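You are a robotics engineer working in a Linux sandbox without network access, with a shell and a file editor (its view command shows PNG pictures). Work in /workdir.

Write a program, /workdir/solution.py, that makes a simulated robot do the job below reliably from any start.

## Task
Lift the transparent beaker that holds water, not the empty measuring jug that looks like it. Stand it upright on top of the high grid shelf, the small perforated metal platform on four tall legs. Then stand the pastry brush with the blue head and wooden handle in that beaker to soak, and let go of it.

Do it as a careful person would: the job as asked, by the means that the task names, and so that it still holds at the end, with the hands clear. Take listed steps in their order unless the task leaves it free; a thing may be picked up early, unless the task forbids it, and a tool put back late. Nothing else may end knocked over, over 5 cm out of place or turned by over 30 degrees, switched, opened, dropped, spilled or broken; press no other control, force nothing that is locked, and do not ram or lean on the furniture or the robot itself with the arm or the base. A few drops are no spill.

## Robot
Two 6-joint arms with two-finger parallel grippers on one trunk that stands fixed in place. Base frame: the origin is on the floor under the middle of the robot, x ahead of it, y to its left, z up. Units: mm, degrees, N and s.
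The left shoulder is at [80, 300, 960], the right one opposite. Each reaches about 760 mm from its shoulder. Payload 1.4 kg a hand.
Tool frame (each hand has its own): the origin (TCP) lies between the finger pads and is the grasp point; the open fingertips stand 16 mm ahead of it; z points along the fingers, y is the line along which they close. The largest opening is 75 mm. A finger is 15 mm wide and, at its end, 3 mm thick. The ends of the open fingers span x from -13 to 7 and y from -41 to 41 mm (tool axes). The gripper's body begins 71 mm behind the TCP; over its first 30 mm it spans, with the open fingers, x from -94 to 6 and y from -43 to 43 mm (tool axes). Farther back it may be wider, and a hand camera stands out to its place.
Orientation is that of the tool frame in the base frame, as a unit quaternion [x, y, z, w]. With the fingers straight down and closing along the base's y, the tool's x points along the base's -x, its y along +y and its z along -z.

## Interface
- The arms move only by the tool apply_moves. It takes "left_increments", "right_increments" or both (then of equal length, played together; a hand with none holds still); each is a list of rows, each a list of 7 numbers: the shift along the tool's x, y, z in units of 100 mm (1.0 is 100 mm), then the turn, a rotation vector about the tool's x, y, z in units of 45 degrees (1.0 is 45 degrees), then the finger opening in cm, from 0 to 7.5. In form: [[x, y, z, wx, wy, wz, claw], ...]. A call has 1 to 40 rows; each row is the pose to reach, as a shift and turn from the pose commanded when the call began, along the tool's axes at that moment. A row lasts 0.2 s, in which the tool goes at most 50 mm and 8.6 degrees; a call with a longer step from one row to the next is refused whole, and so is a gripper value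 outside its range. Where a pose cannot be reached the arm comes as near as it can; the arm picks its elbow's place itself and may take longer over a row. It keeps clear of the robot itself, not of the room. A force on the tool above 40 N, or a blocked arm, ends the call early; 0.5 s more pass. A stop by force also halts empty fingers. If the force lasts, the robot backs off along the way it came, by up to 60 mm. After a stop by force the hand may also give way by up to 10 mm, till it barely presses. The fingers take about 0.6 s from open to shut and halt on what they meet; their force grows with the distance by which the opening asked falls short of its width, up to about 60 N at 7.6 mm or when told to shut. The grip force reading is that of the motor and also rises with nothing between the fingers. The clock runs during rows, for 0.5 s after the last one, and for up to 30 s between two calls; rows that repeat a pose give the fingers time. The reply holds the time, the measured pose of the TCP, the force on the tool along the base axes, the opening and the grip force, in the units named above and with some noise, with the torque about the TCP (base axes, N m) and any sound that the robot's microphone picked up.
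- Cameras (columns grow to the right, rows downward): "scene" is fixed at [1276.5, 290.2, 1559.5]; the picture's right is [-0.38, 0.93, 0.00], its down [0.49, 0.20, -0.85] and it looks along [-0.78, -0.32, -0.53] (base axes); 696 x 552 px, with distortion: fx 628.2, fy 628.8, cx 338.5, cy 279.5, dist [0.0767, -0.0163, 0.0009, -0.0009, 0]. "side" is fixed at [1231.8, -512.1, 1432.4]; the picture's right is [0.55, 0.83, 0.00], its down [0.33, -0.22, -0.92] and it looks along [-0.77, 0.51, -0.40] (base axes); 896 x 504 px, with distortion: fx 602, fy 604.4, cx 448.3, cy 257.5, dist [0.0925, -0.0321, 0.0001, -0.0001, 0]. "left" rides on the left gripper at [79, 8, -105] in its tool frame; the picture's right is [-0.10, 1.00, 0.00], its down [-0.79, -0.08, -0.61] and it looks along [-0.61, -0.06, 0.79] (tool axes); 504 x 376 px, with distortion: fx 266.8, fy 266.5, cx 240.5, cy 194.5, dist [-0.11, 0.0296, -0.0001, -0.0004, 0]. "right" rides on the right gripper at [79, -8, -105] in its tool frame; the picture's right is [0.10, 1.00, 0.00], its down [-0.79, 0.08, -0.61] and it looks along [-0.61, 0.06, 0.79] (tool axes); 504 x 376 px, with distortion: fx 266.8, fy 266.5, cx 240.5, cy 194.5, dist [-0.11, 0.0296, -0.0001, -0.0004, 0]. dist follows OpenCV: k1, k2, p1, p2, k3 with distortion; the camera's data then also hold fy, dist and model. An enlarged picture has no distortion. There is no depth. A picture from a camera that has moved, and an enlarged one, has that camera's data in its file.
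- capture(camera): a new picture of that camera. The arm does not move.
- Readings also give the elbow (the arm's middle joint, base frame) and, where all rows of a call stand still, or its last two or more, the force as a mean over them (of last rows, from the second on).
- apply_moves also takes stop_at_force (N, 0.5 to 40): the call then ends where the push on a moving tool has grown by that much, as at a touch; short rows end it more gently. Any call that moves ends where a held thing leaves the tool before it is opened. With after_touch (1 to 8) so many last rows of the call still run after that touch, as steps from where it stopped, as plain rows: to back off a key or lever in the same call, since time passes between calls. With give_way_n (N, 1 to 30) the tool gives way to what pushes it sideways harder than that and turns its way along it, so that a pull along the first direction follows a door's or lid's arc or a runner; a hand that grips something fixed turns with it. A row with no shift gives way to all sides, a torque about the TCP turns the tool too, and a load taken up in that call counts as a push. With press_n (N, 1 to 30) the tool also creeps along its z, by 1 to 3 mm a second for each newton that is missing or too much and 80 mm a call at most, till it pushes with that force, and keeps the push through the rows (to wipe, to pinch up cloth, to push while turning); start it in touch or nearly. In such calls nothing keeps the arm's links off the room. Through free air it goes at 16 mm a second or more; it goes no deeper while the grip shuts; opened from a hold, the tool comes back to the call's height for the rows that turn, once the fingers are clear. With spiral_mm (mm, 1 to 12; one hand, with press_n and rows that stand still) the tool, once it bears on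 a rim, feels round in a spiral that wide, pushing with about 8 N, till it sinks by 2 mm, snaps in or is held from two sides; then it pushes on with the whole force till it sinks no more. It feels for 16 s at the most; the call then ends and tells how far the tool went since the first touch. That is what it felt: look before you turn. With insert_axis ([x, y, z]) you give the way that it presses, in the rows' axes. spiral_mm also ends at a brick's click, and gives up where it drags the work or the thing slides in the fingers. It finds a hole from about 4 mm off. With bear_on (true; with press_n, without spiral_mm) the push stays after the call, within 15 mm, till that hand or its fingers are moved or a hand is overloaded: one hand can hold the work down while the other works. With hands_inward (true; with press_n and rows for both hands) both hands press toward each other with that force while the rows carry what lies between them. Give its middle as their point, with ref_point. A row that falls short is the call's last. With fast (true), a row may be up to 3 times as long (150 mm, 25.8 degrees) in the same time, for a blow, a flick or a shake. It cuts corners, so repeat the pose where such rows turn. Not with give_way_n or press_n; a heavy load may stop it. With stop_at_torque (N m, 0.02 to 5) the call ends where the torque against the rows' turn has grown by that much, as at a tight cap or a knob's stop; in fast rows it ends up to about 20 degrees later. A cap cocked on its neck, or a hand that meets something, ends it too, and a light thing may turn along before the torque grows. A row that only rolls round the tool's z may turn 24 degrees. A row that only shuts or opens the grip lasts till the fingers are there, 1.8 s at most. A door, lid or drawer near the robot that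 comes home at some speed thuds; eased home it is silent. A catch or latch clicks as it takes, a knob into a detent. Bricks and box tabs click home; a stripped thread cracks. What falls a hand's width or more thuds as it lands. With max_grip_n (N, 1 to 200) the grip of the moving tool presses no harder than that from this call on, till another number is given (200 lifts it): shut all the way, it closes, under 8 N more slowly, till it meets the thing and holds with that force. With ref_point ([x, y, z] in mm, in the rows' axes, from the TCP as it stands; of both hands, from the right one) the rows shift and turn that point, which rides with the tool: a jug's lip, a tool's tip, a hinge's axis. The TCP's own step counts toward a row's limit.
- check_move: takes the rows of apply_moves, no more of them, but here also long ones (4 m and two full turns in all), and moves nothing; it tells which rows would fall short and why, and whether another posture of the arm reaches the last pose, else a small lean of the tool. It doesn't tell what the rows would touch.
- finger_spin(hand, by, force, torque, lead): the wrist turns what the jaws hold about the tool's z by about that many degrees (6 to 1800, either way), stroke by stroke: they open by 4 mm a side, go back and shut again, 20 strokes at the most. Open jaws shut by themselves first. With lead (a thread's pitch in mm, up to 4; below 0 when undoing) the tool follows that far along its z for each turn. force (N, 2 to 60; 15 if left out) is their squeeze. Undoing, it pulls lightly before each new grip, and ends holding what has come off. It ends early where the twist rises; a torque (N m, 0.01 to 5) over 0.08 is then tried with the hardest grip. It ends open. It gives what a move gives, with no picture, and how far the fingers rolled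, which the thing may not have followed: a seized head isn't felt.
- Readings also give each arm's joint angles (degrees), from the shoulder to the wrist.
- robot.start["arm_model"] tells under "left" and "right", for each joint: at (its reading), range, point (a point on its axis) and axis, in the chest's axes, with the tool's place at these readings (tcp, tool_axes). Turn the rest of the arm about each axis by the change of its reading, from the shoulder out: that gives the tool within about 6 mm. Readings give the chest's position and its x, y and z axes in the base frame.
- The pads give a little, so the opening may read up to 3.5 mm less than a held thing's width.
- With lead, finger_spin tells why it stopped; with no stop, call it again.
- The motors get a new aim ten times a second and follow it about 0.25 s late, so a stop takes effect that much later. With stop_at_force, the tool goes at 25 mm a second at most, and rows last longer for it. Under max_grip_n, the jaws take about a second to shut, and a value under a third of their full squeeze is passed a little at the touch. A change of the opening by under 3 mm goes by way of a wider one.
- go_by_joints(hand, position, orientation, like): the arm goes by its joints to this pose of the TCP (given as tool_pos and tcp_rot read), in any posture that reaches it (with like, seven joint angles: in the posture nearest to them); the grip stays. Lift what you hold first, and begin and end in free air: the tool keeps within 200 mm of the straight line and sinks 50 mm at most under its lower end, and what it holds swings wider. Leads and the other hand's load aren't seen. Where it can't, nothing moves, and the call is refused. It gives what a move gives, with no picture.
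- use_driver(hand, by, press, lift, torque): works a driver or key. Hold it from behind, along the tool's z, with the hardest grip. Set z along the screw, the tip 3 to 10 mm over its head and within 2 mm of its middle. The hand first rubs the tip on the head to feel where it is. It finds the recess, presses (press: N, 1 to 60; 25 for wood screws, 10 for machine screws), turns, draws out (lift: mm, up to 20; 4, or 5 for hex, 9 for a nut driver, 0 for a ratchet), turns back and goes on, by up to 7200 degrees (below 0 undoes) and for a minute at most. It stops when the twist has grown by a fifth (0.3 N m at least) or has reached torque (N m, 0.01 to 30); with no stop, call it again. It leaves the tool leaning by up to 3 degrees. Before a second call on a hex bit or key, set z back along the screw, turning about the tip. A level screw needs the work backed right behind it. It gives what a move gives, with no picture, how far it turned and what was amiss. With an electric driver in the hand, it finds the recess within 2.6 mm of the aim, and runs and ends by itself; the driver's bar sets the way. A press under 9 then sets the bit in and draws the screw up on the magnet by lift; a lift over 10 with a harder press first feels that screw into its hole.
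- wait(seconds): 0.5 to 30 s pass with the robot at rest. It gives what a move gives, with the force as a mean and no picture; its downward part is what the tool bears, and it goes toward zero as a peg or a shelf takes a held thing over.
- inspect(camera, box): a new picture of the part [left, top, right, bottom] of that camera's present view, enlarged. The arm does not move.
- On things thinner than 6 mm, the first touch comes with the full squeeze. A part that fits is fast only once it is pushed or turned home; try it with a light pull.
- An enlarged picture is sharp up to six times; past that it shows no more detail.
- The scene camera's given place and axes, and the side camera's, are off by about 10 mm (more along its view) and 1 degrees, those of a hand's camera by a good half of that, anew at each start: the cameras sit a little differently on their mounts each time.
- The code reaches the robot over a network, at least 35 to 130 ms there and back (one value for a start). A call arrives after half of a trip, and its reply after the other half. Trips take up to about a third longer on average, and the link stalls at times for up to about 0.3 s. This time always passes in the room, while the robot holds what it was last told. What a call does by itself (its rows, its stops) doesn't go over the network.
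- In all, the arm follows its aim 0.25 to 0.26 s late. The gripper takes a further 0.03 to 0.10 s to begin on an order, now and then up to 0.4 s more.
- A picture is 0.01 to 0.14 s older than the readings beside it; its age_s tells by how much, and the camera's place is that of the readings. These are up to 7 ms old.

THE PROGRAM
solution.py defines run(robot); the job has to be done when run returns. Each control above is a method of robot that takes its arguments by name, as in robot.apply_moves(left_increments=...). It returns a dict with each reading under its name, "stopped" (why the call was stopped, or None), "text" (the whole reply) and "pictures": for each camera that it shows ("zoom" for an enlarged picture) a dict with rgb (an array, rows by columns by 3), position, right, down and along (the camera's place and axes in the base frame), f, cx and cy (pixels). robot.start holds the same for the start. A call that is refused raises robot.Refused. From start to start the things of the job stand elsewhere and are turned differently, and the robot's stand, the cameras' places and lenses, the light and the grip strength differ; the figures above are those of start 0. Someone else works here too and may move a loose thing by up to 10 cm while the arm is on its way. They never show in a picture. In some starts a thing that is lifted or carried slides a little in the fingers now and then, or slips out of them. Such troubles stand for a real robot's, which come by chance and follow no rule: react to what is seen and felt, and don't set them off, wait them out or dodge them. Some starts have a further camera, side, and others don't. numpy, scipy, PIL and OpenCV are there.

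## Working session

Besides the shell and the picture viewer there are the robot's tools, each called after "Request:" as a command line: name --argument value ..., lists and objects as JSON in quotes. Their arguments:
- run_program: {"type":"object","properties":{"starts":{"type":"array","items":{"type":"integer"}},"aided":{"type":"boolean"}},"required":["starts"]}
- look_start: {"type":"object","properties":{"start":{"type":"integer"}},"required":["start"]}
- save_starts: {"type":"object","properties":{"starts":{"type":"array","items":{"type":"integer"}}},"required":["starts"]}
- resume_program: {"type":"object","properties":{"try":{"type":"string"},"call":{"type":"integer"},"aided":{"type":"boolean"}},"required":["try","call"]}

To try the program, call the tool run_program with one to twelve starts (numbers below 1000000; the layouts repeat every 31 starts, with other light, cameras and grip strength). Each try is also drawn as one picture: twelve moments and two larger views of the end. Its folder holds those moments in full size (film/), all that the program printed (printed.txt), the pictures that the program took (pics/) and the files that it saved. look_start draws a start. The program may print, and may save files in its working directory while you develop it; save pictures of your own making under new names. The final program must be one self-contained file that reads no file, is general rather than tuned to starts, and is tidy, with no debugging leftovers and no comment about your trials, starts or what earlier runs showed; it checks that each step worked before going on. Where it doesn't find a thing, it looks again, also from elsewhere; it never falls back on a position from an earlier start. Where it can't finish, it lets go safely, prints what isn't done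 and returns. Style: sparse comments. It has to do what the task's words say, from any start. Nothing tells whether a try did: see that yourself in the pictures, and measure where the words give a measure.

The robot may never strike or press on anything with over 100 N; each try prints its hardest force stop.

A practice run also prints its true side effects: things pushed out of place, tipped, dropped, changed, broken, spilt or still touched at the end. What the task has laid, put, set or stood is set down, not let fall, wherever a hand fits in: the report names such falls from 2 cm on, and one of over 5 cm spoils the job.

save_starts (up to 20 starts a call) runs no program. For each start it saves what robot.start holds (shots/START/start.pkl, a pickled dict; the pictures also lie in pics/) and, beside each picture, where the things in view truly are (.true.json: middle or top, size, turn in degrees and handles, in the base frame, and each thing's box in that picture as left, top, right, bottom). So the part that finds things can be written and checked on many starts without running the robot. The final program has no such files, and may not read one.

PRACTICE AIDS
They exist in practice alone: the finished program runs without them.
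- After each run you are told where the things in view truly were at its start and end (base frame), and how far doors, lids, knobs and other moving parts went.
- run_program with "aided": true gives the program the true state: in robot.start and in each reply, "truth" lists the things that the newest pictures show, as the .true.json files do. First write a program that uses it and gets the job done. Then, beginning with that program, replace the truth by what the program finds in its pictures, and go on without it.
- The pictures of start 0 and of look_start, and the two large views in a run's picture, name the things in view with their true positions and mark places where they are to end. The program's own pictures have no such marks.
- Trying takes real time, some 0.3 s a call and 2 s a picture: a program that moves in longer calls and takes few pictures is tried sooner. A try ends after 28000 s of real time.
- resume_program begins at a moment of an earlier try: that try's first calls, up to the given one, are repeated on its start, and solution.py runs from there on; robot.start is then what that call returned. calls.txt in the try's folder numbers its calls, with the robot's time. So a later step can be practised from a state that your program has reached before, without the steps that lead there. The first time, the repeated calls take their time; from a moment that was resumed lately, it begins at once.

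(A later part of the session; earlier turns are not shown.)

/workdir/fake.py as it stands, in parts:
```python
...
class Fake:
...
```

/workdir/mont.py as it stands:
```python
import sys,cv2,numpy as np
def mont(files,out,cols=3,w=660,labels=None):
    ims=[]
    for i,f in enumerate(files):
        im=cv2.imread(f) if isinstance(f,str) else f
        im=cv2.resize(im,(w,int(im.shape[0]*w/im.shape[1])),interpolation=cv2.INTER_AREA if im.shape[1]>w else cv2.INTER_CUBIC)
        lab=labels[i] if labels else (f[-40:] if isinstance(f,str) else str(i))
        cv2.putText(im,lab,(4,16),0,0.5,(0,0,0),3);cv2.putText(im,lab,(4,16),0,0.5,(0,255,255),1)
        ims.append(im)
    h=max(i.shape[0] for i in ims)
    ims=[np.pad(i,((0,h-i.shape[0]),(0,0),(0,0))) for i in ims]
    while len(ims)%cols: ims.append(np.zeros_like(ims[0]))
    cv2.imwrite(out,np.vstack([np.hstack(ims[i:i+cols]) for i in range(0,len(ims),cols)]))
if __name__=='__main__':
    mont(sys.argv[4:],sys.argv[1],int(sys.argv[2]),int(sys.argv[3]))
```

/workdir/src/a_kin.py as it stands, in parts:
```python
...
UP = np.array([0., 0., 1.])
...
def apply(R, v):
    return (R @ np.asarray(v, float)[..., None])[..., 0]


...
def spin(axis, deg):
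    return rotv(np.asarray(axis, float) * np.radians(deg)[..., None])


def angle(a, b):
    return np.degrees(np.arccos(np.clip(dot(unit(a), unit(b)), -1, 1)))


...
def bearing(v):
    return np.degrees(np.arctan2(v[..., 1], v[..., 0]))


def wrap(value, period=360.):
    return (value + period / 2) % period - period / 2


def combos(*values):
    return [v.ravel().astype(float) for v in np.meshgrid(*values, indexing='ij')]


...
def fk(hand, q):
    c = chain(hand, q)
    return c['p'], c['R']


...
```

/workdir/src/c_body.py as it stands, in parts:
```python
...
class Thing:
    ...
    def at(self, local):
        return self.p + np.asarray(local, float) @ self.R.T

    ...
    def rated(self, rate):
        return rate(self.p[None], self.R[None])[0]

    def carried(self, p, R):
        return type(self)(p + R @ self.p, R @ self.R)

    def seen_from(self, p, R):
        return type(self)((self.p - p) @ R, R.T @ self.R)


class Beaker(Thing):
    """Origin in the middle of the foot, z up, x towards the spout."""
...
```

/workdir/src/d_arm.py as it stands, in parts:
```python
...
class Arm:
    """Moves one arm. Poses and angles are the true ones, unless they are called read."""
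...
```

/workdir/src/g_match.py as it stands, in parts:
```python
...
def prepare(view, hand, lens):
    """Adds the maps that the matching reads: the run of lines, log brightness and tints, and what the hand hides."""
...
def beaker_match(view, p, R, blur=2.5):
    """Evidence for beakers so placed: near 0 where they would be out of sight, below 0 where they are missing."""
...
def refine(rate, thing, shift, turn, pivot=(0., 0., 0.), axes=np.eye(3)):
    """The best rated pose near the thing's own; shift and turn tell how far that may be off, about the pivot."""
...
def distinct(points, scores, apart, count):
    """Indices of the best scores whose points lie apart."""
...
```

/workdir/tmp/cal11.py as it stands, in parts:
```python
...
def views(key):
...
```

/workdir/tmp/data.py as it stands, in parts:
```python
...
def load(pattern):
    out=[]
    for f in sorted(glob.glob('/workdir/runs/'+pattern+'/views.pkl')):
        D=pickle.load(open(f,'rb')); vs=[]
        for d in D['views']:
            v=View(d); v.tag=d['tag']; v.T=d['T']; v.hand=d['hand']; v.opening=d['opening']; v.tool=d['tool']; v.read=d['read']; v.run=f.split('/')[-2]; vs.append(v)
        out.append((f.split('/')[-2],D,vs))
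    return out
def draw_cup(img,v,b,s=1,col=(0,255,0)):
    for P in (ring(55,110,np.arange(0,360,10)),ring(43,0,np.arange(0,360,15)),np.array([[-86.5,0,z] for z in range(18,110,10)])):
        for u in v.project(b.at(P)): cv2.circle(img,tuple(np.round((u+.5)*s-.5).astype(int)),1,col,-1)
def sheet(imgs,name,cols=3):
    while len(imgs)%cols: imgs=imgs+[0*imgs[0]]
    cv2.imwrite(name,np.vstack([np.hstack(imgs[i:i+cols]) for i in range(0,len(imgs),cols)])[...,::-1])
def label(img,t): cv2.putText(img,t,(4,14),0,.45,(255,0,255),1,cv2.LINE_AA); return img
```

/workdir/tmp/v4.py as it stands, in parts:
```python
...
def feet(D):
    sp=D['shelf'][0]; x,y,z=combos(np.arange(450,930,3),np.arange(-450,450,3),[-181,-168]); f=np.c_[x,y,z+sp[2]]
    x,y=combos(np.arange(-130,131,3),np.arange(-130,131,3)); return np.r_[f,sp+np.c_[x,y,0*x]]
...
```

View /workdir/tmp/v.png

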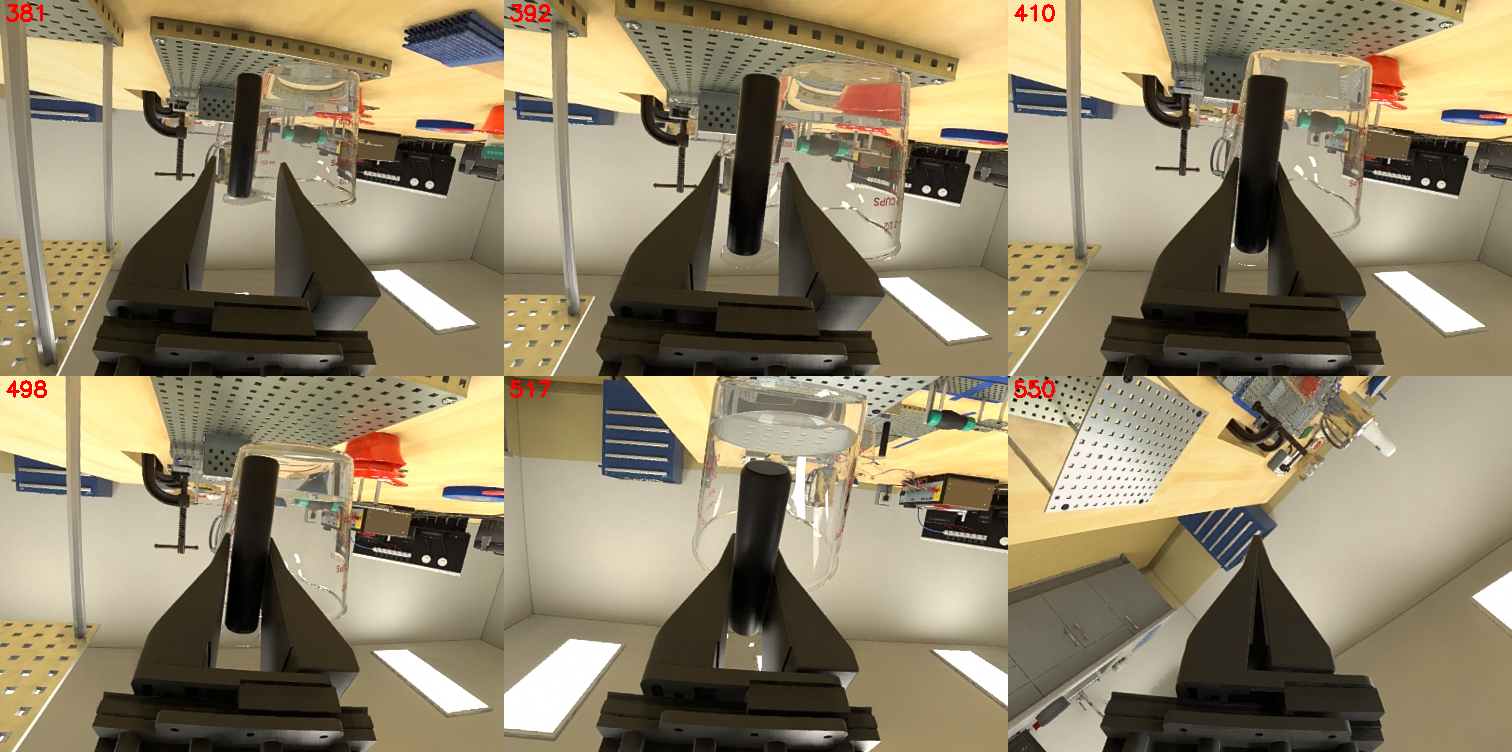

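```bash
cd /workdir && cat dev.py | head -50; ls -t tmp/*.py | head -14; grep -l "swing" tmp/*.py; sed -n 1,60p src/b_vis.py
```

```text
import sys,json,glob,pickle,os,cv2,numpy as np
sys.path.insert(0,'/workdir/src')
from mont import mont
def load(png):
    c=json.load(open(png[:-4]+'.json'))
    for k in ('position','right','down','along','dist'):
        if k in c: c[k]=np.array(c[k],float)
    c['rgb']=cv2.imread(png)[:,:,::-1].copy()
    return c
def proj(c,P):
    d=np.atleast_2d(np.asarray(P,float))-c['position']
    z=d@c['along']; x=d@c['right']/z; y=d@c['down']/z
    if 'dist' in c:
        k1,k2,p1,p2,k3=c['dist']; r=x*x+y*y; g=1+k1*r+k2*r*r
        x,y=x*g+2*p1*x*y+p2*(r+2*x*x),y*g+p1*(r+2*y*y)+2*p2*x*y
    return np.c_[c['cx']+c['f']*x,c['cy']+c.get('fy',c['f'])*y]
def line(im,c,P,col,s=1):
    P=np.array(P,float)
    if ((P-c['position'])@c['along']).min()<10: return
    cv2.polylines(im,[np.round(((proj(c,P)+.5)*s-.5)*8).astype(np.int32)],False,col,1,cv2.LINE_AA,3)
def circ(x,y,z,r,n=48):
    a=np.linspace(0,2*np.pi,n); return np.c_[x+r*np.cos(a),y+r*np.sin(a),np.full(n,z)]
def draw_truth(c,T,s=1):
    im=cv2.resize(c['rgb'][:,:,::-1],None,fx=s,fy=s,interpolation=cv2.INTER_CUBIC)
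    b=T['transparent beaker'];y=np.radians(b['yaw']);e=np.array([np.cos(y),np.sin(y),0]);a=np.array(b['centre'])+13*e
    line(im,c,circ(a[0],a[1],983,56),(0,255,0),s);line(im,c,circ(a[0],a[1],873,43),(0,255,0),s)
    h=a-86.5*e; line(im,c,[[h[0],h[1],900],[h[0],h[1],980]],(0,255,0),s)
    t=np.array(T['high grid shelf']['top'])
    for dz in (0,-168): line(im,c,[t+[76*i,76*j,dz] for i,j in((1,1),(1,-1),(-1,-1),(-1,1),(1,1))],(0,255,0),s)
    b=T['pastry brush'];y=np.radians(b['yaw']);e=np.array([np.cos(y),np.sin(y),0]);n=np.array([-e[1],e[0],0])
    line(im,c,[np.array(b['centre'])+103*i*e+18*j*n for i,j in((1,1),(1,-1),(-1,-1),(-1,1),(1,1))],(0,255,0),s)
    return im
tmp/pl4.py
tmp/q11.py
tmp/test_all.py
tmp/t_res.py
tmp/q10.py
tmp/q9.py
tmp/q8.py
tmp/t_sync.py
tmp/dev_common.py
tmp/pl1.py
tmp/pl3.py
tmp/t_stop.py
tmp/q7.py
tmp/q6.py

# ---------------------------------------------------------------- pictures

PITCH, SHELF_HOLES, SHELF_HALF = 12.7, 12, 76.
SHELF_RISE, PLATE_THICK = 168., 13.


class View:
    """A picture with its camera: R holds right, down and along as columns."""

    def __init__(self, pic):
        self.rgb = np.ascontiguousarray(pic['rgb'])
        self.p = np.array(pic['position'], float)
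        u, _, vt = np.linalg.svd(np.column_stack([pic['right'], pic['down'], pic['along']]))
        self.R = u @ vt
        self.f = np.array([pic['f'], pic.get('fy', pic['f'])], float)
        self.c = np.array([pic['cx'], pic['cy']], float)
        self.dist = np.array(pic.get('dist', np.zeros(5)), float)
        self.size = np.array(self.rgb.shape[1::-1])
        self.gray = cv2.cvtColor(self.rgb, cv2.COLOR_RGB2GRAY).astype(np.float32)

    def pixel(self, d):
        z = np.maximum(d[..., 2], 1e-3)
        x, y = np.clip(d[..., 0] / z, -3, 3), np.clip(d[..., 1] / z, -3, 3)
        k1, k2, p1, p2, _ = self.dist
        r = np.minimum(x * x + y * y, 2.)
        g = 1 + k1 * r + k2 * r * r
        return np.stack([x * g + 2 * p1 * x * y + p2 * (r + 2 * x * x),
                         y * g + p1 * (r + 2 * y * y) + 2 * p2 * x * y], -1) * self.f + self.c

    def project(self, P):
        return self.pixel((np.asarray(P, float) - self.p) @ self.R)

    def normal(self, uv):
        n = (np.asarray(uv, float).reshape(-1, 1, 2) - self.c) / self.f
        return cv2.undistortPointsIter(n, np.eye(3), self.dist, None, None, (3, 20, 1e-6)).reshape(-1, 2)

    def rays(self, uv):
        n = self.normal(uv)
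        return unit(np.c_[n, np.ones(len(n))] @ self.R.T)

    def on_level(self, uv, z):
        d = self.rays(uv)
        return self.p + d * ((z - self.p[2]) / np.minimum(d[:, 2:], -1e-3))

    def holds(self, uv, margin=0):
        return ((uv >= margin) & (uv <= self.size - 1 - margin)).all(-1)


def sample(img, uv):
    flat = np.ascontiguousarray(uv.reshape(-1, 2), np.float32)
    flat = np.resize(flat, (-(-len(flat) // 4096), 4096, 2))
    out = cv2.remap(img, flat, None, cv2.INTER_LINEAR, borderMode=cv2.BORDER_REPLICATE)
    return out.reshape((-1,) + img.shape[2:])[:uv.size // 2].reshape(uv.shape[:-1] + img.shape[2:])


def peak(profile, offsets):
    """Place and height of each row's maximum, between the samples."""
    k = np.clip(profile.argmax(1), 1, len(offsets) - 2)
    a, b, c = (profile[np.arange(len(k)), k + i] for i in (-1, 0, 1))
```

```bash
cd /workdir && for f in tmp/q6.py tmp/q7.py tmp/q8.py; do echo "## $f"; cat $f; done | cut -c1-220; grep -h -E "^plan|shut|raised|hover|sight ev|held well" runs/044_start{70,88,63}/printed.txt | cut -c1-100 | awk '/^plan/{p=$0; s=0; print; next} /shut/{s=1} s{print}' | head -120
```

```text
## tmp/q6.py
import sys; sys.path.insert(0,'.')
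from fake import *
for l,r in (([-42.1,40.6,73.6,1,27.8,-8],[39,40.8,40.5,48.2,-23.7,68.9]),([-8.2,43.7,62.5,42.3,-57.6,-68.8],[59.9,34.1,56.3,63.4,-63.2,-18.5])):
    (A,ra),(B,rb)=balls('left',np.array(l,float),0.),balls('right',np.array(r,float),0.)
    d=cdist(A,B)-ra[:,None]-rb
    for k in np.argsort(d.ravel())[:4]:
        i,j=np.unravel_index(k,d.shape); print(round(d[i,j]),i,j,A[i],B[j])
    print()
print(FINGERS,TOOL_BALLS)
## tmp/q7.py
import sys; sys.path.insert(0,'/workdir/tmp')
from data import *
import glob,re
L={}
def prep(v,n):
    if (n,v.hand) not in L: L[n,v.hand]=Arm(Fake(n),v.hand).lens
    prepare(v,v.hand,L[n,v.hand])
def search_hanging(view,beaker,p,R):
    def rate(p,R): return beaker_match(view,p,R,1.5)
    turn,slide=combos(np.arange(-36,37,3),np.arange(-24,7,3))
    turned=spin(R[:,1],turn); feet=p+apply(turned,beaker.p-p+np.outer(slide,beaker.R[:,2])); turned=turned@beaker.R
    odds=-np.abs(turn)/200-np.abs(slide)/200
    ks=distinct(np.c_[turn,slide],beaker_match(view,feet,turned)+odds,9,3)
    pivot=(p-beaker.p)@beaker.R
    found=[refine(rate,Beaker(feet[k],turned[k]),[4,4,4],[3,3,5],pivot) for k in ks]
    return found[np.argmax([b.rated(rate) for b in found]+odds[ks])],rate
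ims=[]
for name,D,vs in load('028_*')+load('030_*'):
    n=int(name.split('start')[1]); S=[(i,v) for i,v in enumerate(vs) if v.tag=='sight']
    tr=[int(x) for x in re.findall(r'hover true \[.*\] \S+ (\d+)',open(f'runs/{name}/printed.txt').read())]
    held=None; out=[]
    for (i0,v0),(i,v) in zip(S,S[1:]):
        if 30<v0.opening<36 and v.opening<22:
            prep(v0,n); p,R=v0.tool; yaw=np.arange(0,360,3.); Rs=spin(UP,yaw); ps=p-Rs@[-86.5,0,70]+R[:,2]*[6,6,0]
            ps=np.r_[ps,ps-16*UP]; Rs=np.r_[Rs,Rs]
            k=beaker_match(v0,ps,Rs).argmax(); b=refine(lambda p,R:beaker_match(v0,p,R,1.5),Beaker(ps[k],Rs[k]),[3,3,3],[0,0,3],[-86.5,0,70])
            held=b.seen_from(b.at([-86.5,0,round(((p-b.p)[2]-71)/16)*16+70]),R)
        elif v.opening>22: held=None
        if held and v.opening<22:
            prep(v,n); p,R=v.tool; exp=held.carried(p,R); t=time.time()
            b,rate=search_hanging(v,exp,p,R); o=refine(rate,exp,[4,4,6],[4,4,5],[-86.5,0,70])
            out.append('#%d new ev %.2f t%.0f z%.0f old ev %.2f t%.0f'%(i,b.rated(rate),angle(b.R[:,2],UP),((p-b.p)@b.R)[2],o.rated(rate),angle(o.R[:,2],UP)))
            if angle(b.R[:,2],UP)>7:
                im=v.rgb.copy(); draw_cup(im,v,b); ims.append(label(im,name+out[-1]))
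    if out: print(name,tr,'\n    '+'\n    '.join(out))
sheet(ims[-9:],'tmp/m.png',3)
## tmp/q8.py
import sys; sys.path.insert(0,'/workdir')
from fake import *
for name in ('032_start61','032_start39'):
    D=pickle.load(open(f'runs/{name}/views.pkl','rb'))
    for v in D['views'][-2:]:
        print(name,v['hand'],'read',v['read'],'read p',fk(v['hand'],v['read'])[0],'true p',v['tool'][0],'z',v['tool'][1][:,2].round(2).tolist())
    print(np.array(D['errors'])[:,:11])
print(fk('left',[-35.8,69.9,16.1,18,23.7,-1])[0])
plan right 24.0 [ 32.  -43.  108.6] pitch 15 3.2 3.2 [716.4 -37.4 872.2] 161
    shut  open right 5.7
    sight ev 0.59 handle 0.63/0.80 moved [0.3 5.9 1.1] tilt 4
    hover  open right 5.6
plan right 24.0 [ 31.  -44.  104.2] pitch 22 5.4 5.4 [703.8 -32.4 873.2] 162
    shut  open right 7.0
    sight ev 0.77 handle 0.84/1.00 moved [4.1 8.1 1.9] tilt 3
    hover  open right 6.1
plan right 24.0 [ 31.  -44.  104.2] pitch 22 5.4 5.2 [707.3 -42.8 873.9] 165
    shut  open right 6.9
    sight ev 0.70 handle 0.84/1.00 moved [1.5 6.8 1.4] tilt 2
plan right 24.0 [ 32.  -43.  108.6] pitch 15 3.2 3.2 [711.6 -45.4 873.6] 161
    shut  open right 5.9
    sight ev 0.63 handle 0.64/0.80 moved [-1.8  5.8  0.4] tilt 4
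    hover  open right 5.5
plan right 24.0 [ 27.5 -46.2 105.8] pitch 20 5.0 4.8 [712.5 -41.2 872.6] 166
    shut  open right 6.0
    sight ev 0.64 handle 0.73/1.00 moved [3.3 3.2 2.2] tilt 1
    hover  open right 6.0
plan right 24.0 [ 27.5 -46.2 105.8] pitch 20 5.0 4.9 [709.2 -35.2 872.8] 167
    shut  open right 6.7
    sight ev 0.72 handle 0.79/1.00 moved [3.3 4.3 2.7] tilt 2
    hover  open right 6.5
plan left 24.0 [ 24.1  47.9 108.6] pitch 15 3.4 3.3 [705.8 -28.  873.4] 152
    shut  open left 6.3
    raised  open left 5.9
    sight ev 0.65 handle 0.88/1.00 moved [ 1.3 -6.3 -0.3] tilt 2
    hover  open left 5.9
plan left 24.0 [  0.1  50.8 108.6] pitch 15 1.8 1.5 [715.7 -39.7 872.6] 121
    shut  open left 5.2
    raised  open left 5.3
    sight ev 0.76 handle 0.89/1.00 moved [ 2.7 -0.4 -0.8] tilt 5
    hover  open left 5.3
plan right 24.0 [ 46.9 -26.3 105.8] pitch 20 4.7 4.3 [706.4 -42.9 872. ] 133
    shut  open right 3.9
    shut  open right 6.4
    sight ev 0.52 handle -0.01/0.40 moved [-4.6  2.2 -8.5] tilt 4
plan right 24.0 [ 41.6 -34.  105.8] pitch 20 4.9 4.8 [708.  -39.7 872.2] 146
    shut  open right 6.6
    sight ev 0.77 handle 0.69/0.85 moved [-0.1  6.2 -1.3] tilt 3
    hover  open right 6.4
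plan right 24.0 [ 46.9 -26.3 105.8] pitch 20 4.7 4.7 [ 631.3 -201.5 1040.6] 135
    shut  open right 4.0
    shut  open right 5.3
    sight ev 0.58 handle 0.37/0.75 moved [ 0.8  4.  -5.8] tilt 4
    hover  open right 3.6
plan right 24.0 [ 44.4 -30.3 105.8] pitch 20 4.8 4.1 [ 631.4 -201.5 1040.6] 140
    shut  open right 6.9
    raised  open right 4.2
    sight ev 0.75 handle 0.58/0.75 moved [-1.3  6.5 -6.2] tilt 4
    sight ev 0.88 handle 0.66/0.75 moved [ 2.6 -1.2  1.2] tilt 4
    hover  open right 4.2
    shut  open left 15.6
plan left 24.0 [ 43.6 -26.2 111.2] pitch 10 -0.6 -1.4 [663.3  26.2 874.5] -58
    shut  open left 2.5
    shut  open left 4.9
    raised  open left 4.9
    sight ev 0.43 handle 0.00/0.00 moved [-2.2 -0.2  0.4] tilt 5
    hover  open left 4.9
plan right 34.0 [-86.5   0.   70. ] pitch 25 8.7 8.7 [ 579.3 -203.2 1041.1] -20
    shut  open right 19.9
    raised  open right 17.9
    sight ev 0.16 handle 0.60/0.60 moved [-0.4  1.5 -2.8] tilt 3
    hover  open right 17.9
the beaker is not held well
plan right 34.0 [-86.5   0.   70. ] pitch 25 9.1 9.1 [ 579.4 -203.1 1040.9] -10
    shut  open right 19.7
    raised  open right 18.7
    sight ev 0.58 handle 0.60/0.60 moved [ 1.9  9.  -4. ] tilt 3
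    sight ev 0.63 handle 0.60/0.60 moved [-3.5  1.1 -2.1] tilt 5
    hover  open right 18.6
the beaker is not held well
plan right 34.0 [-86.5   0.   70. ] pitch 25 9.6 9.6 [ 579.4 -203.  1041. ] 10
    shut  open right 17.9
    raised  open right 17.9
    sight ev 0.82 handle 0.60/0.60 moved [2.  0.1 0.8] tilt 1
    sight ev 0.73 handle 0.60/0.60 moved [ 1.8  0.7 -0.2] tilt 1
    hover  open right 17.9
    shut  open left 16.5
plan right 24.0 [ 34.8 -41.1 104.2] pitch 22 5.4 4.6 [668.  -99.7 873.5] 129
    shut  open right 6.8
    raised  open right 6.5
    sight ev 1.02 handle 0.87/0.90 moved [5.1 0.4 0.4] tilt 1
    hover  open right 6.5
plan left 24.0 [ 42.  -33.2 108.6] pitch 15 3.4 3.4 [666.5 -55.9 873.5] 99
    shut  open left 5.3
    raised  open left 5.3
    sight ev 0.71 handle 0.83/1.00 moved [ 5.8 -0.8 -1.4] tilt 2
    hover  open left 5.2
plan left 24.0 [-45.9  27.8 107.2] pitch 17 4.2 3.5 [666.4   0.4 873.1] 43
    shut  open left 6.1
    raised  open left 5.8
plan right 24.0 [ 35.9  40.6 100.1] pitch 30 6.3 6.3 [ 581.8 -253.4 1040.8] 50
    shut  open right 6.7
    raised  open right 6.6
    sight ev 0.52 handle 0.00/0.00 moved [ 2.3  6.9 -1.4] tilt 2
    sight ev 1.00 handle 0.00/0.00 moved [17.   0.3  3. ] tilt 8
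    hover  open right 5.3
    shut  open left 16.0
    shut  open left 15.6
```

```bash
cd /workdir && grep -E '!!|stopped' runs/044_start70/printed.txt | cut -c1-260; cat tmp/data.py; cat > tmp/q12.py <<'E'
import sys,pickle; sys.path.insert(0,'.')
exec(open('src/a_kin.py').read())
np.set_printoptions(suppress=True,linewidth=220,precision=1)
d=pickle.load(open(f'runs/{sys.argv[1]}/views.pkl','rb')); L=d['log']
for i,(hand,old,was,aims,trim) in enumerate(L[:-1]):
    if abs(trim[2]+1.8)<1e-9 and len(aims)==12:
        print()
        for j in range(i,i+int(sys.argv[2])):
            hand,old,was,aims,trim=L[j]
            nxt=next((l for l in L[j+1:] if l[0]==hand),None)
            p,R=fk(hand,nxt[2]); a,_=fk(hand,aims[-1])
            print(j,len(aims),'rise %.0f'%(p-fk(hand,L[i][2])[0])[2],'dev',a-p,'dq',aims[-1]-nxt[2],'moved',nxt[2]-L[i][2])
E
python tmp/q12.py 044_start70 3 | head -40
```

```text
   !! t=252  was [ 27.6  48.8  63.1 -14.    4.5  -5. ] from [ 27.6  48.   61.4 -17.6   4.6  -5.7] to [ 28.   45.5  60.9 -16.    3.9  -5.6] 12 read [ 27.7  48.7  62.2 -10.1   4.6  -4.6] F [-0.9, -0.5, -1.1] other [ 1.8 -1.4 76.8 72.8 -3.3  3.6]
   !! t=268  was [ 28.2  47.6  65.9 -17.9   3.2  -7.7] from [ 28.3  46.1  65.  -18.5   3.   -8.4] to [ 28.3  46.7  65.1 -18.6   3.   -8.4] 26 read [ 28.2  47.9  66.3 -15.6   3.3  -7. ] F [-0.2, -0.4, -0.9] other [ 1.8 -1.4 76.8 72.8 -3.3  3.6]
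the right arm was stopped: stopped in row 26 (right hand): the arm was blocked; the commanded pose is now the measured one
   !! stray right read [25.5 22.  71.4 34.7 -1.6 13.7] want [25.3 24.4 67.6 39.3 -1.  14.3]
   !! t=462  was [27.5 52.7 48.6  3.3  6.1 -6.8] from [27.6 52.4 47.5 -0.4  6.7 -7.8] to [27.6 50.  47.1  1.   6.6 -8.1] 9 read [27.4 52.2 48.3  7.1  6.3 -6.2] F [-0.4, 0.1, -1.3] other [ 1.5 -1.6 76.7 73.  -3.   3.1]
the right arm was stopped: stopped in row 9 (right hand): the arm was blocked; the commanded pose is now the measured one
   !! stray right read [ 27.7  36.   64.6 -10.6  -2.9 -18.2] want [ 27.8  37.1  62.7  -6.4  -3.  -17.8]
   !! t=660  was [27.3 53.9 46.6  3.8  8.2 -8.1] from [27.3 53.6 45.4  0.7  8.6 -8.5] to [27.3 51.2 45.   2.1  8.4 -8.8] 9 read [27.2 53.3 46.6  7.9  8.4 -7.7] F [-1.1, -1.2, -1.6] other [ 1.9 -1.5 76.8 72.7 -3.5  3.1]
   !! t=665  was [27.3 53.3 46.7  7.8  8.3 -7.8] from [27.2 53.3 46.6  7.9  8.4 -7.7] to [ 28.   52.7  46.6   2.9   6.4 -10.7] 9 read [27.8 54.  48.2  6.3  7.1 -9.6] F [-0.8, -0.2, -1.0] other [ 1.9 -1.5 76.8 72.7 -3.5  3.1]
the right arm was stopped: stopped in row 9 (right hand): the arm was blocked; the commanded pose is now the measured one
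   !! stray right read [29.7 28.6 66.1 32.3 -7.  29.3] want [29.6 31.3 61.2 38.1 -6.4 30.2]
   !! t=815  was [ 28.2  47.9  64.4 -14.1   5.3  -5.1] from [ 28.1  47.4  62.4 -17.9   5.8  -6. ] to [ 28.2  44.8  62.3 -16.5   5.6  -6.3] 9 read [ 28.2  46.8  64.5 -10.4   5.3  -4.4] F [-0.3, 0.0, -0.9] other [ 1.6 -1.5 76.7 72.7 -3.   3. ]
the right arm was stopped: stopped in row 9 (right hand): the arm was blocked; the commanded pose is now the measured one
   !! stray right read [ 30.7  26.9  79.5  -8.4  -5.3 -91.1] want [ 30.5  28.3  77.2  -3.9  -5.3 -90.5]
   !! t=983  was [28.7 56.1 47.   1.3  4.3 -5.3] from [28.8 57.1 45.7  1.8  5.2 -4.6] to [28.6 55.4 43.9 -2.4  4.1 -6.2] 12 read [28.5 56.1 46.8  1.9  4.3 -5.4] F [-0.7, -0.2, 0.1] other [ 1.9 -1.2 76.4 72.9 -3.5  3.3]
   !! t=992  was [28.7 56.  47.4 -0.2  4.1 -5.8] from [28.9 55.3 46.4 -3.   3.9 -6.6] to [28.9 55.3 46.3 -3.   3.9 -6.6] 19 read [28.7 56.2 47.1  0.7  4.2 -5.5] F [0.4, -0.8, 0.4] other [ 1.9 -1.3 76.4 72.9 -3.5  3.3]
the right arm was stopped: stopped in row 19 (right hand): the arm was blocked; the commanded pose is now the measured one
   !! t=1182  was [28.9 55.4 45.9 -0.1  4.6 -5.9] from [28.9 55.2 44.1 -2.4  4.7 -6.5] to [28.9 52.7 43.8 -1.   4.5 -6.8] 9 read [28.9 55.5 45.4  4.2  4.8 -5.2] F [0.5, 1.0, -1.3] other [ 1.7 -1.4 76.6 72.8 -3.2  3.5]
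   !! t=1197  was [29.  55.6 46.9 -1.9  4.7 -6.5] from [29.  54.3 45.8 -2.2  4.5 -6.8] to [29.  54.6 46.6 -3.   4.5 -6.8] 22 read [28.9 56.  47.7 -0.1  4.7 -5.9] F [0.4, 0.6, -0.8] other [ 1.7 -1.4 76.7 72.8 -3.1  3.4]
the right arm was stopped: stopped in row 22 (right hand): the arm was blocked; the commanded pose is now the measured one
   !! stray right read [ 33.2  25.7  67.   39.2 -20.9  -4.7] want [ 33.   28.5  62.   44.7 -20.4  -4.2]
   !! t=1686  was [ 29.8  56.4  46.    0.3 -12.8   0.1] from [ 29.7  55.5  44.2  -2.  -12.8  -0. ] to [ 29.8  53.   44.   -0.5 -13.2  -0.3] 9 read [ 29.8  55.   46.2   4.  -12.7   1.1] F [-0.6, 0.0, -1.1] other [ 1.8 -1.4 76.6 72.7 -3.1  3.2]
   !! t=1695  was [ 29.8  55.   46.3   4.  -12.7   1.1] from [ 29.8  55.   46.2   4.  -12.7   1.1] to [ 30.3  51.8  48.7  -4.9 -14.3  -2.1] 26 read [ 30.2  53.8  50.4  -1.2 -13.9  -0.7] F [-0.3, -1.3, -1.6] other [ 1.8 -1.4 76.6 72.7 -3.1  3.2]
the right arm was stopped: stopped in row 26 (right hand): the arm was blocked; the commanded pose is now the measured one
   !! stray right read [ 29.5  29.6  65.3  19.6 -13.7  99.4] want [ 29.5  31.5  62.   24.1 -13.5 100.1]
   !! t=1828  was [ 30.   55.8  48.    0.7 -12.4   0.4] from [ 30.   57.9  46.3   1.6 -11.9  -0. ] to [ 30.   55.   44.7  -2.  -12.4  -0.1] 12 read [ 29.9  55.5  47.    2.4 -12.1   1.1] F [-1.6, -0.8, -1.2] other [ 1.8 -1.9 77.2 72.6 -3.3  3.2]
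the right arm was stopped: stopped in row 12 (right hand): the arm was blocked; the commanded pose is now the measured one
   !! t=2027  was [27.9 54.6 48.  -1.3  0.3 -4.2] from [27.9 54.1 46.6 -3.7  0.1 -4.8] to [28.1 49.5 45.4  0.7 -0.2 -5. ] 17 read [28.  51.5 47.7  5.1  0.2 -3.5] F [-1.0, -0.8, -1.0] other [ 1.9 -1.5 75.9 72.9 -3.   3.1]
the right arm was stopped: stopped in row 17 (right hand): the arm was blocked; the commanded pose is now the measured one
   !! stray right read [24.4 30.3 70.8  8.1  8.7 49.4] want [24.3 31.3 69.6 12.4  8.8 50. ]
import sys,glob,pickle; sys.path.insert(0,'/workdir')
from fake import *
def cup_truth(T,off):
    b=T['transparent beaker']; c=np.array(b['centre'])+13*heading(b['yaw']); 
    if 'beaker' in T and abs(T['beaker']['yaw']-b['yaw'])<1: c=np.array(T['beaker']['top'])-4*UP
    else: c[2]-=55
    return Beaker(c+off,spin(UP,b['yaw'])),b['tilt']
def load(pattern):
    out=[]
    for f in sorted(glob.glob('/workdir/runs/'+pattern+'/views.pkl')):
        D=pickle.load(open(f,'rb')); vs=[]
        for d in D['views']:
            v=View(d); v.tag=d['tag']; v.T=d['T']; v.hand=d['hand']; v.opening=d['opening']; v.tool=d['tool']; v.read=d['read']; v.run=f.split('/')[-2]; vs.append(v)
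        out.append((f.split('/')[-2],D,vs))
    return out
def draw_cup(img,v,b,s=1,col=(0,255,0)):
    for P in (ring(55,110,np.arange(0,360,10)),ring(43,0,np.arange(0,360,15)),np.array([[-86.5,0,z] for z in range(18,110,10)])):
        for u in v.project(b.at(P)): cv2.circle(img,tuple(np.round((u+.5)*s-.5).astype(int)),1,col,-1)
def sheet(imgs,name,cols=3):
    while len(imgs)%cols: imgs=imgs+[0*imgs[0]]
    cv2.imwrite(name,np.vstack([np.hstack(imgs[i:i+cols]) for i in range(0,len(imgs),cols)])[...,::-1])
def label(img,t): cv2.putText(img,t,(4,14),0,.45,(255,0,255),1,cv2.LINE_AA); return img

47 12 rise 11 dev [ 5.1  2.8 38.9] dq [ 0.  -0.8 -1.8 -3.5  0.1 -0.7] moved [-0.  -0.2 -1.1  0.1 -0.4  0.1]
48 12 rise 3 dev [ 3.3  2.4 74.2] dq [ 0.3 -3.2 -1.3 -5.9 -0.7 -1. ] moved [ 0.1 -0.2 -2.1  4.1 -0.2  0.6]
49 10 rise 19 dev [-0.8  0.8 28.8] dq [ 0.2 -1.7 -0.5 -1.1 -0.2 -0.7] moved [ 0.6 -1.3  1.1 -3.1 -1.7 -2.6]

48 12 rise -8 dev [ 3.3  2.4 74.2] dq [ 0.3 -3.2 -1.3 -5.9 -0.7 -1. ] moved [ 0.1 -0.  -0.9  4.   0.2  0.4]
49 10 rise 8 dev [-0.8  0.8 28.8] dq [ 0.2 -1.7 -0.5 -1.1 -0.2 -0.7] moved [ 0.6 -1.1  2.2 -3.2 -1.3 -2.7]
50 23 rise 6 dev [-0.   0.2 28.2] dq [ 0.1 -1.5 -0.9 -0.6 -0.2 -0.7] moved [ 0.7 -1.2  2.8 -3.9 -1.3 -2.6]

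94 12 rise 23 dev [ 4.9  5.7 27.5] dq [ 0.2 -0.3 -1.1 -3.7  0.6 -1. ] moved [-0.2 -0.6 -2.8  1.8 -0.3  0.3]
95 9 rise 16 dev [ 6.7  5.4 60.5] dq [ 0.2 -2.2 -1.3 -6.   0.3 -1.9] moved [-0.2 -1.1 -2.9  5.6 -0.2  1. ]
96 15 rise 32 dev [-0.9 -0.3 27.3] dq [ 0.2 -1.6 -0.8 -0.3 -0.7 -0.6] moved [ 0.4 -2.1 -0.9  0.3 -1.7 -1.7]

140 12 rise 24 dev [ 4.9  4.  25.5] dq [ 0.1 -0.3 -1.2 -3.1  0.3 -0.5] moved [ 0.  -0.2 -2.3 -0.6 -0.7 -0.2]
141 9 rise 15 dev [ 7.3  4.6 60.7] dq [ 0.1 -2.  -1.7 -5.7  0.2 -1.1] moved [ 0.  -0.8 -2.2  3.4 -0.6  0.1]
142 9 rise -0 dev [ 7.   3.1 41.8] dq [ 0.2 -1.3 -1.6 -3.4 -0.7 -1.1] moved [ 0.6 -0.1 -0.7  1.9 -1.8 -1.7]

177 12 rise 11 dev [ 6.   3.4 38.9] dq [-0.  -0.5 -2.  -3.8  0.5 -0.9] moved [-0.  -0.2 -0.9 -0.2 -0.2  0.2]
178 9 rise 8 dev [ 7.   3.1 67.9] dq [-0.  -2.  -2.3 -6.1  0.3 -1.9] moved [-0.1 -1.3 -0.7  3.5 -0.2  0.9]
179 11 rise 28 dev [0.4 1.1 8.7] dq [ 0.1 -0.3 -0.1 -0.9 -0.2 -0.6] moved [ 0.6 -1.2 -0.1 -3.2 -1.9 -2.8]

215 12 rise -0 dev [ 8.6  5.  50.3] dq [ 0.1 -0.7 -3.  -4.4 -0.2 -0.8] moved [-0.2 -0.1 -0.2  0.6 -0.  -0.1]
216 6 rise 5 dev [ 4.1  3.2 27.9] dq [ 0.2 -0.7 -1.  -2.8 -0.3 -0.8] moved [ 0.  -0.2  0.3 -1.5 -0.2 -0.4]
217 19 rise 0 dev [ 5.1  3.3 32.9] dq [ 0.2 -0.9 -0.8 -3.7 -0.4 -1.1] moved [-0.   0.1  0.1 -0.6 -0.1 -0.2]

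260 12 rise 24 dev [ 4.7  1.9 27.5] dq [-0.  -0.3 -1.8 -2.3  0.1 -0.6] moved [ 0.  -0.7 -1.5 -0.9 -0.1 -0.1]
261 9 rise 11 dev [ 5.4  1.5 68. ] dq [ 0.  -2.8 -1.6 -5.2 -0.2 -1.5] moved [-0.  -0.6 -1.9  3.3 -0.   0.4]
262 7 rise 29 dev [ 1.7  0.1 14.1] dq [-0.  -0.4 -0.8 -0.7 -0.1 -0.4] moved [ 0.1 -0.6 -1.9 -1.4 -0.1 -0.7]

297 12 rise 9 dev [ 4.2 -1.  40.3] dq [-0.  -2.2  0.1 -3.5  0.3  0.9] moved [ 0.   1.4 -3.8  1.3 -0.   0.3]
298 9 rise 19 dev [ 3.1 -0.4 50.8] dq [-0.1 -2.4 -1.3 -2.5  0.5  0.9] moved [ 0.  -1.  -1.4  1.4  0.   0.6]
299 5 rise 20 dev [ 4.  -1.9 44.3] dq [-0.2 -1.6 -1.8 -2.5  0.6  0.5] moved [-0.  -2.   0.1  1.2  0.1  0.7]

337 12 rise 14 dev [ 4.3 -1.1 32. ] dq [-0.  -2.   1.1 -4.3  0.4  0.8] moved [-0.1  1.7 -5.3  2.4  0.  -0.2]
338 9 rise 16 dev [ 2.9 -0.2 50.4] dq [-0.1 -2.5 -1.1 -2.6  0.6  1.1] moved [-0.1 -0.4 -2.2  1.8  0.2 -0.2]
339 5 rise 18 dev [ 3.1 -1.4 45.3] dq [-0.2 -2.  -1.4 -2.5  0.6  1. ] moved [-0.1 -1.2 -0.7  0.9  0.2  0.1]

389 12 rise 8 dev [ 4.1  1.5 34.2] dq [-0.1 -0.9 -1.7 -2.3  0.  -0.1] moved [ 0.1 -0.1 -0.7 -0.2 -0.5 -0.5]
390 9 rise 8 dev [ 6.2  1.3 61. ] dq [ 0.  -2.  -2.3 -4.5 -0.5 -1.4] moved [ 0.1 -1.5 -0.4  3.5 -0.4  0.5]
391 26 rise 9 dev [ 3.9  1.2 51.9] dq [ 0.1 -2.  -1.7 -3.6 -0.4 -1.4] moved [ 0.5 -2.7  3.7 -1.7 -1.6 -1.3]
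```

```bash
cd /workdir && cat > tmp/h1.py <<'E'
import sys; sys.path.insert(0,'/workdir/tmp')
from data import *
import glob,re
L={}
def prep(v,n):
    n%=31
    if (n,v.hand) not in L: L[n,v.hand]=Arm(Fake(n),v.hand).lens
    prepare(v,v.hand,L[n,v.hand])
def cases(pats):
    for name,D,vs in sum([load(p) for p in pats],[]):
        n=int(name.split('start')[1]); S=[(i,v) for i,v in enumerate(vs) if v.tag=='sight']; held=None
        for (i0,v0),(i,v) in zip(S,S[1:]):
            if 30<v0.opening<36 and v.opening<22:
                prep(v0,n); p,R=v0.tool; yaw=np.arange(0,360,3.); Rs=spin(UP,yaw); ps=p-Rs@[-86.5,0,70]+R[:,2]*[6,6,0]
                k=beaker_match(v0,ps,Rs).argmax(); b=refine(lambda p,R:beaker_match(v0,p,R,1.5),Beaker(ps[k],Rs[k]),[3,3,3],[0,0,3],[-86.5,0,70])
                held=b.seen_from(b.at([-86.5,0,round(((p-b.p)[2]-71)/6)*6+70]),R)
            elif v.opening>22: held=None
            if held and v.opening<22:
                prep(v,n); yield name,i,v,held
def search_hanging(view,beaker,p,R):
    def rate(p,R): return beaker_match(view,p,R,1.5)
    swing,turn=combos(np.arange(-45,46,3),np.arange(-54,55,3))
    turned=spin(R[:,1],swing)@spin(beaker.R[:,2],turn); feet=p+apply(turned,beaker.p-p); turned=turned@beaker.R
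    odds=-np.abs(swing)/200-np.abs(turn)/400
    ks=distinct(np.c_[swing,turn],beaker_match(view,feet,turned,3.5)+odds,8,5)
    pivot=(p-beaker.p)@beaker.R
    found=[refine(rate,Beaker(feet[k],turned[k]),[4,4,6],[3,3,3],pivot) for k in ks]
    return found[np.argmax([b.rated(rate) for b in found]+odds[ks])],rate
if __name__=='__main__':
  ims=[]
  for name,i,v,held in cases(sys.argv[1:]):
    p,R=v.tool; exp=held.carried(p,R)
    b,rate=search_hanging(v,exp,p,R); o=refine(rate,exp,[4,4,6],[4,4,5],[-86.5,0,70])
    rel=lambda b:wrap(bearing(b.R.T@R[:,1])-90)
    s='%s #%d op %.1f turn0 %.0f | new ev %.2f t%.0f turn %.0f at %s | old ev %.2f t%.0f'%(name,i,v.opening,rel(exp),b.rated(rate),angle(b.R[:,2],UP),rel(b),((p-b.p)@b.R).round(),o.rated(rate),angle(o.R[:,2],UP))
    print(s,flush=True)
    if angle(b.R[:,2],UP)>7 or b.rated(rate)<.5 or abs(rel(b)-rel(exp))>15:
        im=v.rgb.copy(); draw_cup(im,v,b); ims.append(label(im,s.split('|')[0]))
  sheet(ims[-9:],'tmp/m.png',3)
E
time python tmp/h1.py '028_*' '030_*' '032_*' '040_*' '044_*'
```

```text
028_start16 #11 op 17.5 turn0 57 | new ev 0.89 t2 turn 50 at [-93.  -7.  80.] | old ev 0.91 t5
028_start16 #16 op 17.8 turn0 131 | new ev 0.38 t16 turn 134 at [-86.   1.  68.] | old ev 0.30 t3
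028_start16 #17 op 17.8 turn0 131 | new ev 0.51 t2 turn 124 at [-84.  -0.  69.] | old ev 0.46 t1
028_start18 #36 op 17.5 turn0 -61 | new ev 0.93 t2 turn -60 at [-89.   2.  70.] | old ev 0.92 t2
028_start18 #37 op 17.5 turn0 -61 | new ev 0.92 t5 turn -61 at [-90.   3.  69.] | old ev 0.93 t5
028_start20 #23 op 17.4 turn0 56 | new ev 0.96 t1 turn 56 at [-88.  -2.  68.] | old ev 1.03 t1
028_start20 #24 op 17.4 turn0 56 | new ev 1.00 t2 turn 57 at [-88.  -4.  68.] | old ev 0.99 t1
028_start21 #11 op 18.3 turn0 83 | new ev 0.48 t5 turn 55 at [-85.   1.  66.] | old ev 0.14 t6
028_start21 #16 op 17.8 turn0 -2 | new ev 0.75 t1 turn 1 at [-88.  -0.  69.] | old ev 0.75 t1
028_start21 #17 op 17.8 turn0 -2 | new ev 0.72 t1 turn 1 at [-88.  -1.  69.] | old ev 0.72 t1
028_start25 #23 op 20.5 turn0 72 | new ev 0.82 t5 turn 64 at [-87.  -1.  83.] | old ev 0.83 t4
028_start25 #24 op 20.5 turn0 72 | new ev 0.78 t6 turn 63 at [-87.  -1.  83.] | old ev 0.84 t4
028_start25 #29 op 20.1 turn0 86 | new ev 0.76 t20 turn 67 at [-87.  -2.  82.] | old ev 0.22 t6
028_start25 #30 op 20.2 turn0 86 | new ev 0.75 t21 turn 67 at [-87.  -2.  81.] | old ev 0.34 t4
028_start25 #35 op 19.5 turn0 -117 | new ev 0.51 t16 turn -121 at [-89.  -1.  74.] | old ev 0.48 t5
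028_start25 #36 op 19.5 turn0 -117 | new ev 0.50 t16 turn -121 at [-89.  -1.  74.] | old ev 0.46 t5
028_start25 #41 op 20.5 turn0 -117 | new ev 0.42 t10 turn -120 at [-89.  -2.  77.] | old ev 0.46 t4
028_start25 #42 op 20.5 turn0 -117 | new ev 0.44 t11 turn -119 at [-87.  -0.  78.] | old ev 0.47 t4
028_start9 #17 op 17.6 turn0 106 | new ev 0.41 t1 turn 143 at [-86.  -0.  70.] | old ev 0.28 t1
028_start9 #18 op 17.6 turn0 106 | new ev 0.27 t0 turn 113 at [-86.  -1.  70.] | old ev 0.25 t1
030_start16 #11 op 17.0 turn0 56 | new ev 0.81 t2 turn 52 at [-90.  -5.  66.] | old ev 0.74 t2
030_start16 #16 op 18.2 turn0 -126 | new ev 0.29 t1 turn -130 at [-87.  -1.  69.] | old ev 0.30 t1
030_start16 #17 op 17.8 turn0 -126 | new ev 0.54 t4 turn -115 at [-87.  -0.  69.] | old ev 0.51 t5
030_start2 #21 op 17.4 turn0 -53 | new ev 0.89 t2 turn -53 at [-89.   3.  68.] | old ev 0.87 t2
030_start2 #22 op 17.3 turn0 -53 | new ev 0.88 t2 turn -53 at [-89.   2.  67.] | old ev 0.90 t2
030_start21 #11 op 18.3 turn0 139 | new ev 0.32 t13 turn 134 at [-87.   1.  68.] | old ev 0.27 t2
030_start23 #15 op 17.3 turn0 38 | new ev 0.71 t2 turn 37 at [-91.  -2.  69.] | old ev 0.71 t2
030_start23 #16 op 17.3 turn0 38 | new ev 0.95 t26 turn 39 at [-85.  -2.  76.] | old ev 0.81 t2
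030_start25 #22 op 17.5 turn0 55 | new ev 0.90 t1 turn 53 at [-87.  -2.  65.] | old ev 0.90 t1
030_start25 #23 op 17.5 turn0 55 | new ev 0.87 t3 turn 51 at [-86.  -0.  66.] | old ev 0.86 t3
030_start26 #22 op 17.8 turn0 23 | new ev 0.82 t8 turn 73 at [-86.  -2.  81.] | old ev 0.12 t2
030_start26 #23 op 17.8 turn0 23 | new ev 0.72 t8 turn 72 at [-86.  -2.  80.] | old ev -0.01 t2
030_start26 #28 op 17.5 turn0 87 | new ev 0.49 t10 turn 80 at [-87.  -0.  68.] | old ev 0.11 t3
030_start26 #29 op 17.4 turn0 87 | new ev 0.35 t2 turn 129 at [-85.   1.  68.] | old ev 0.21 t1
030_start29 #22 op 17.5 turn0 -61 | new ev 0.90 t2 turn -60 at [-88.   1.  67.] | old ev 0.89 t1
030_start29 #23 op 17.5 turn0 -61 | new ev 1.05 t4 turn -61 at [-90.   1.  67.] | old ev 1.05 t5
030_start30 #42 op 19.0 turn0 -133 | new ev 0.48 t2 turn -129 at [-84.  -2.  80.] | old ev 0.51 t1
030_start30 #43 op 17.1 turn0 -133 | new ev 0.60 t4 turn -132 at [-84.   4.  77.] | old ev 0.57 t3
032_start33 #15 op 17.4 turn0 -63 | new ev 0.81 t1 turn -60 at [-88.   0.  67.] | old ev 0.79 t1
032_start33 #16 op 17.3 turn0 -63 | new ev 0.88 t2 turn -60 at [-87.   1.  67.] | old ev 0.88 t2
032_start47 #11 op 17.1 turn0 46 | new ev 0.63 t35 turn 45 at [-84.   3.  70.] | old ev -0.16 t7
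032_start47 #16 op 17.8 turn0 2 | new ev 0.68 t2 turn 3 at [-88.  -2.  69.] | old ev 0.66 t2
032_start47 #17 op 17.8 turn0 2 | new ev 0.66 t1 turn 1 at [-87.  -1.  69.] | old ev 0.64 t1
032_start49 #18 op 17.7 turn0 -61 | new ev 0.96 t3 turn -62 at [-91.   5.  69.] | old ev 0.96 t3
032_start49 #19 op 17.7 turn0 -61 | new ev 0.94 t2 turn -61 at [-89.   2.  69.] | old ev 0.94 t2
032_start52 #10 op 19.5 turn0 33 | new ev 0.69 t1 turn 23 at [-85.   0.  69.] | old ev 0.66 t0
032_start52 #15 op 17.9 turn0 125 | new ev 0.54 t3 turn 123 at [-85.  -1.  70.] | old ev 0.54 t1
032_start52 #16 op 17.9 turn0 125 | new ev 0.66 t4 turn 126 at [-86.   1.  70.] | old ev 0.65 t3
040_start33 #15 op 17.1 turn0 -55 | new ev 0.83 t1 turn -54 at [-89.   2.  70.] | old ev 0.84 t1
040_start33 #16 op 17.1 turn0 -55 | new ev 0.91 t24 turn -41 at [-89.   2.  76.] | old ev 0.79 t2
040_start61 #32 op 18.1 turn0 1 | new ev 0.83 t1 turn -0 at [-87.   0.  70.] | old ev 0.82 t1
040_start61 #33 op 18.1 turn0 1 | new ev 0.76 t2 turn 0 at [-88.  -0.  70.] | old ev 0.78 t2
044_start64 #25 op 18.2 turn0 -47 | new ev 0.73 t8 turn -23 at [-86.  -1.  69.] | old ev 0.42 t4
044_start64 #30 op 19.0 turn0 -30 | new ev 0.52 t2 turn -22 at [-87.  -1.  67.] | old ev 0.50 t1
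044_start64 #31 op 16.0 turn0 -30 | new ev 0.44 t3 turn -4 at [-87.  -1.  60.] | old ev 0.28 t7
044_start80 #20 op 17.5 turn0 -31 | new ev 0.58 t2 turn -22 at [-87.  -1.  66.] | old ev 0.58 t1
044_start80 #21 op 17.9 turn0 -31 | new ev 0.61 t3 turn -22 at [-89.  -0.  66.] | old ev 0.58 t2
044_start83 #10 op 18.7 turn0 84 | new ev 0.56 t7 turn 57 at [-86.  -0.  69.] | old ev 0.44 t7
044_start83 #15 op 17.9 turn0 -0 | new ev 0.64 t0 turn 0 at [-89.  -1.  70.] | old ev 0.57 t1
044_start83 #16 op 17.5 turn0 -0 | new ev 0.76 t3 turn 1 at [-88.  -1.  70.] | old ev 0.76 t2
044_start88 #17 op 17.9 turn0 38 | new ev 0.84 t30 turn 35 at [-78.   2.  72.] | old ev 0.08 t1
044_start88 #22 op 18.7 turn0 24 | new ev 0.59 t3 turn 15 at [-88.  -0.  70.] | old ev 0.59 t3
044_start88 #23 op 18.6 turn0 24 | new ev 0.74 t31 turn 29 at [-82.   0.  70.] | old ev 0.56 t3
044_start88 #28 op 17.9 turn0 129 | new ev 0.40 t3 turn 130 at [-86.  -1.  69.] | old ev 0.39 t1
044_start88 #29 op 17.9 turn0 129 | new ev 0.52 t5 turn 131 at [-84.  -1.  71.] | old ev 0.49 t1
044_start91 #21 op 17.5 turn0 -54 | new ev 0.78 t1 turn -50 at [-89.   2.  69.] | old ev 0.60 t1
044_start91 #22 op 17.5 turn0 -54 | new ev 0.86 t3 turn -51 at [-88.   1.  66.] | old ev 0.86 t3
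044_start92 #27 op 17.5 turn0 -54 | new ev 0.93 t2 turn -56 at [-90.   3.  67.] | old ev 0.92 t1
044_start92 #28 op 17.5 turn0 -54 | new ev 0.90 t2 turn -56 at [-90.   3.  67.] | old ev 0.90 t2
real	0m29.103s
user	0m24.817s
sys	0m2.932s
```

```bash
cd /workdir && cat > tmp/h2.py <<'E'
import sys; sys.path.insert(0,'/workdir/tmp')
from h1 import *
want={('044_start64',31),('044_start88',17),('044_start88',23),('032_start47',11),('028_start25',29),('030_start23',16),('040_start33',16),('044_start64',25),('028_start25',35)}
ims=[]
for name,i,v,held in cases(sorted({w[0] for w in want})):
    if (name,i) in want:
        p,R=v.tool; b,rate=search_hanging(v,held.carried(p,R),p,R)
        im=v.rgb.copy(); draw_cup(im,v,b); ims.append(label(im,'%s #%d t%.0f'%(name,i,angle(b.R[:,2],UP))))
sheet(ims,'tmp/m.png',3)
E
python tmp/h2.py; grep -h -E "hover true" runs/032_start47/printed.txt runs/028_start25/printed.txt
```

```text
    hover true [693.0, -53.0, 884.0] -10.0 12  open left 17.1
    hover true [580.0, -250.0, 1099.0] 4.0 0  open right 17.8
    hover true [678.0, -10.0, 877.0] -74.0 1  open left 4.8
    hover true [677.0, -3.0, 901.0] -76.0 12  open left 20.5
    hover true [657.0, 52.0, 898.0] -67.0 35  open left 16.7
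    hover true [628.0, 99.0, 892.0] -66.0 24  open left 19.5
    hover true [630.0, 98.0, 898.0] -68.0 29  open left 16.8
```

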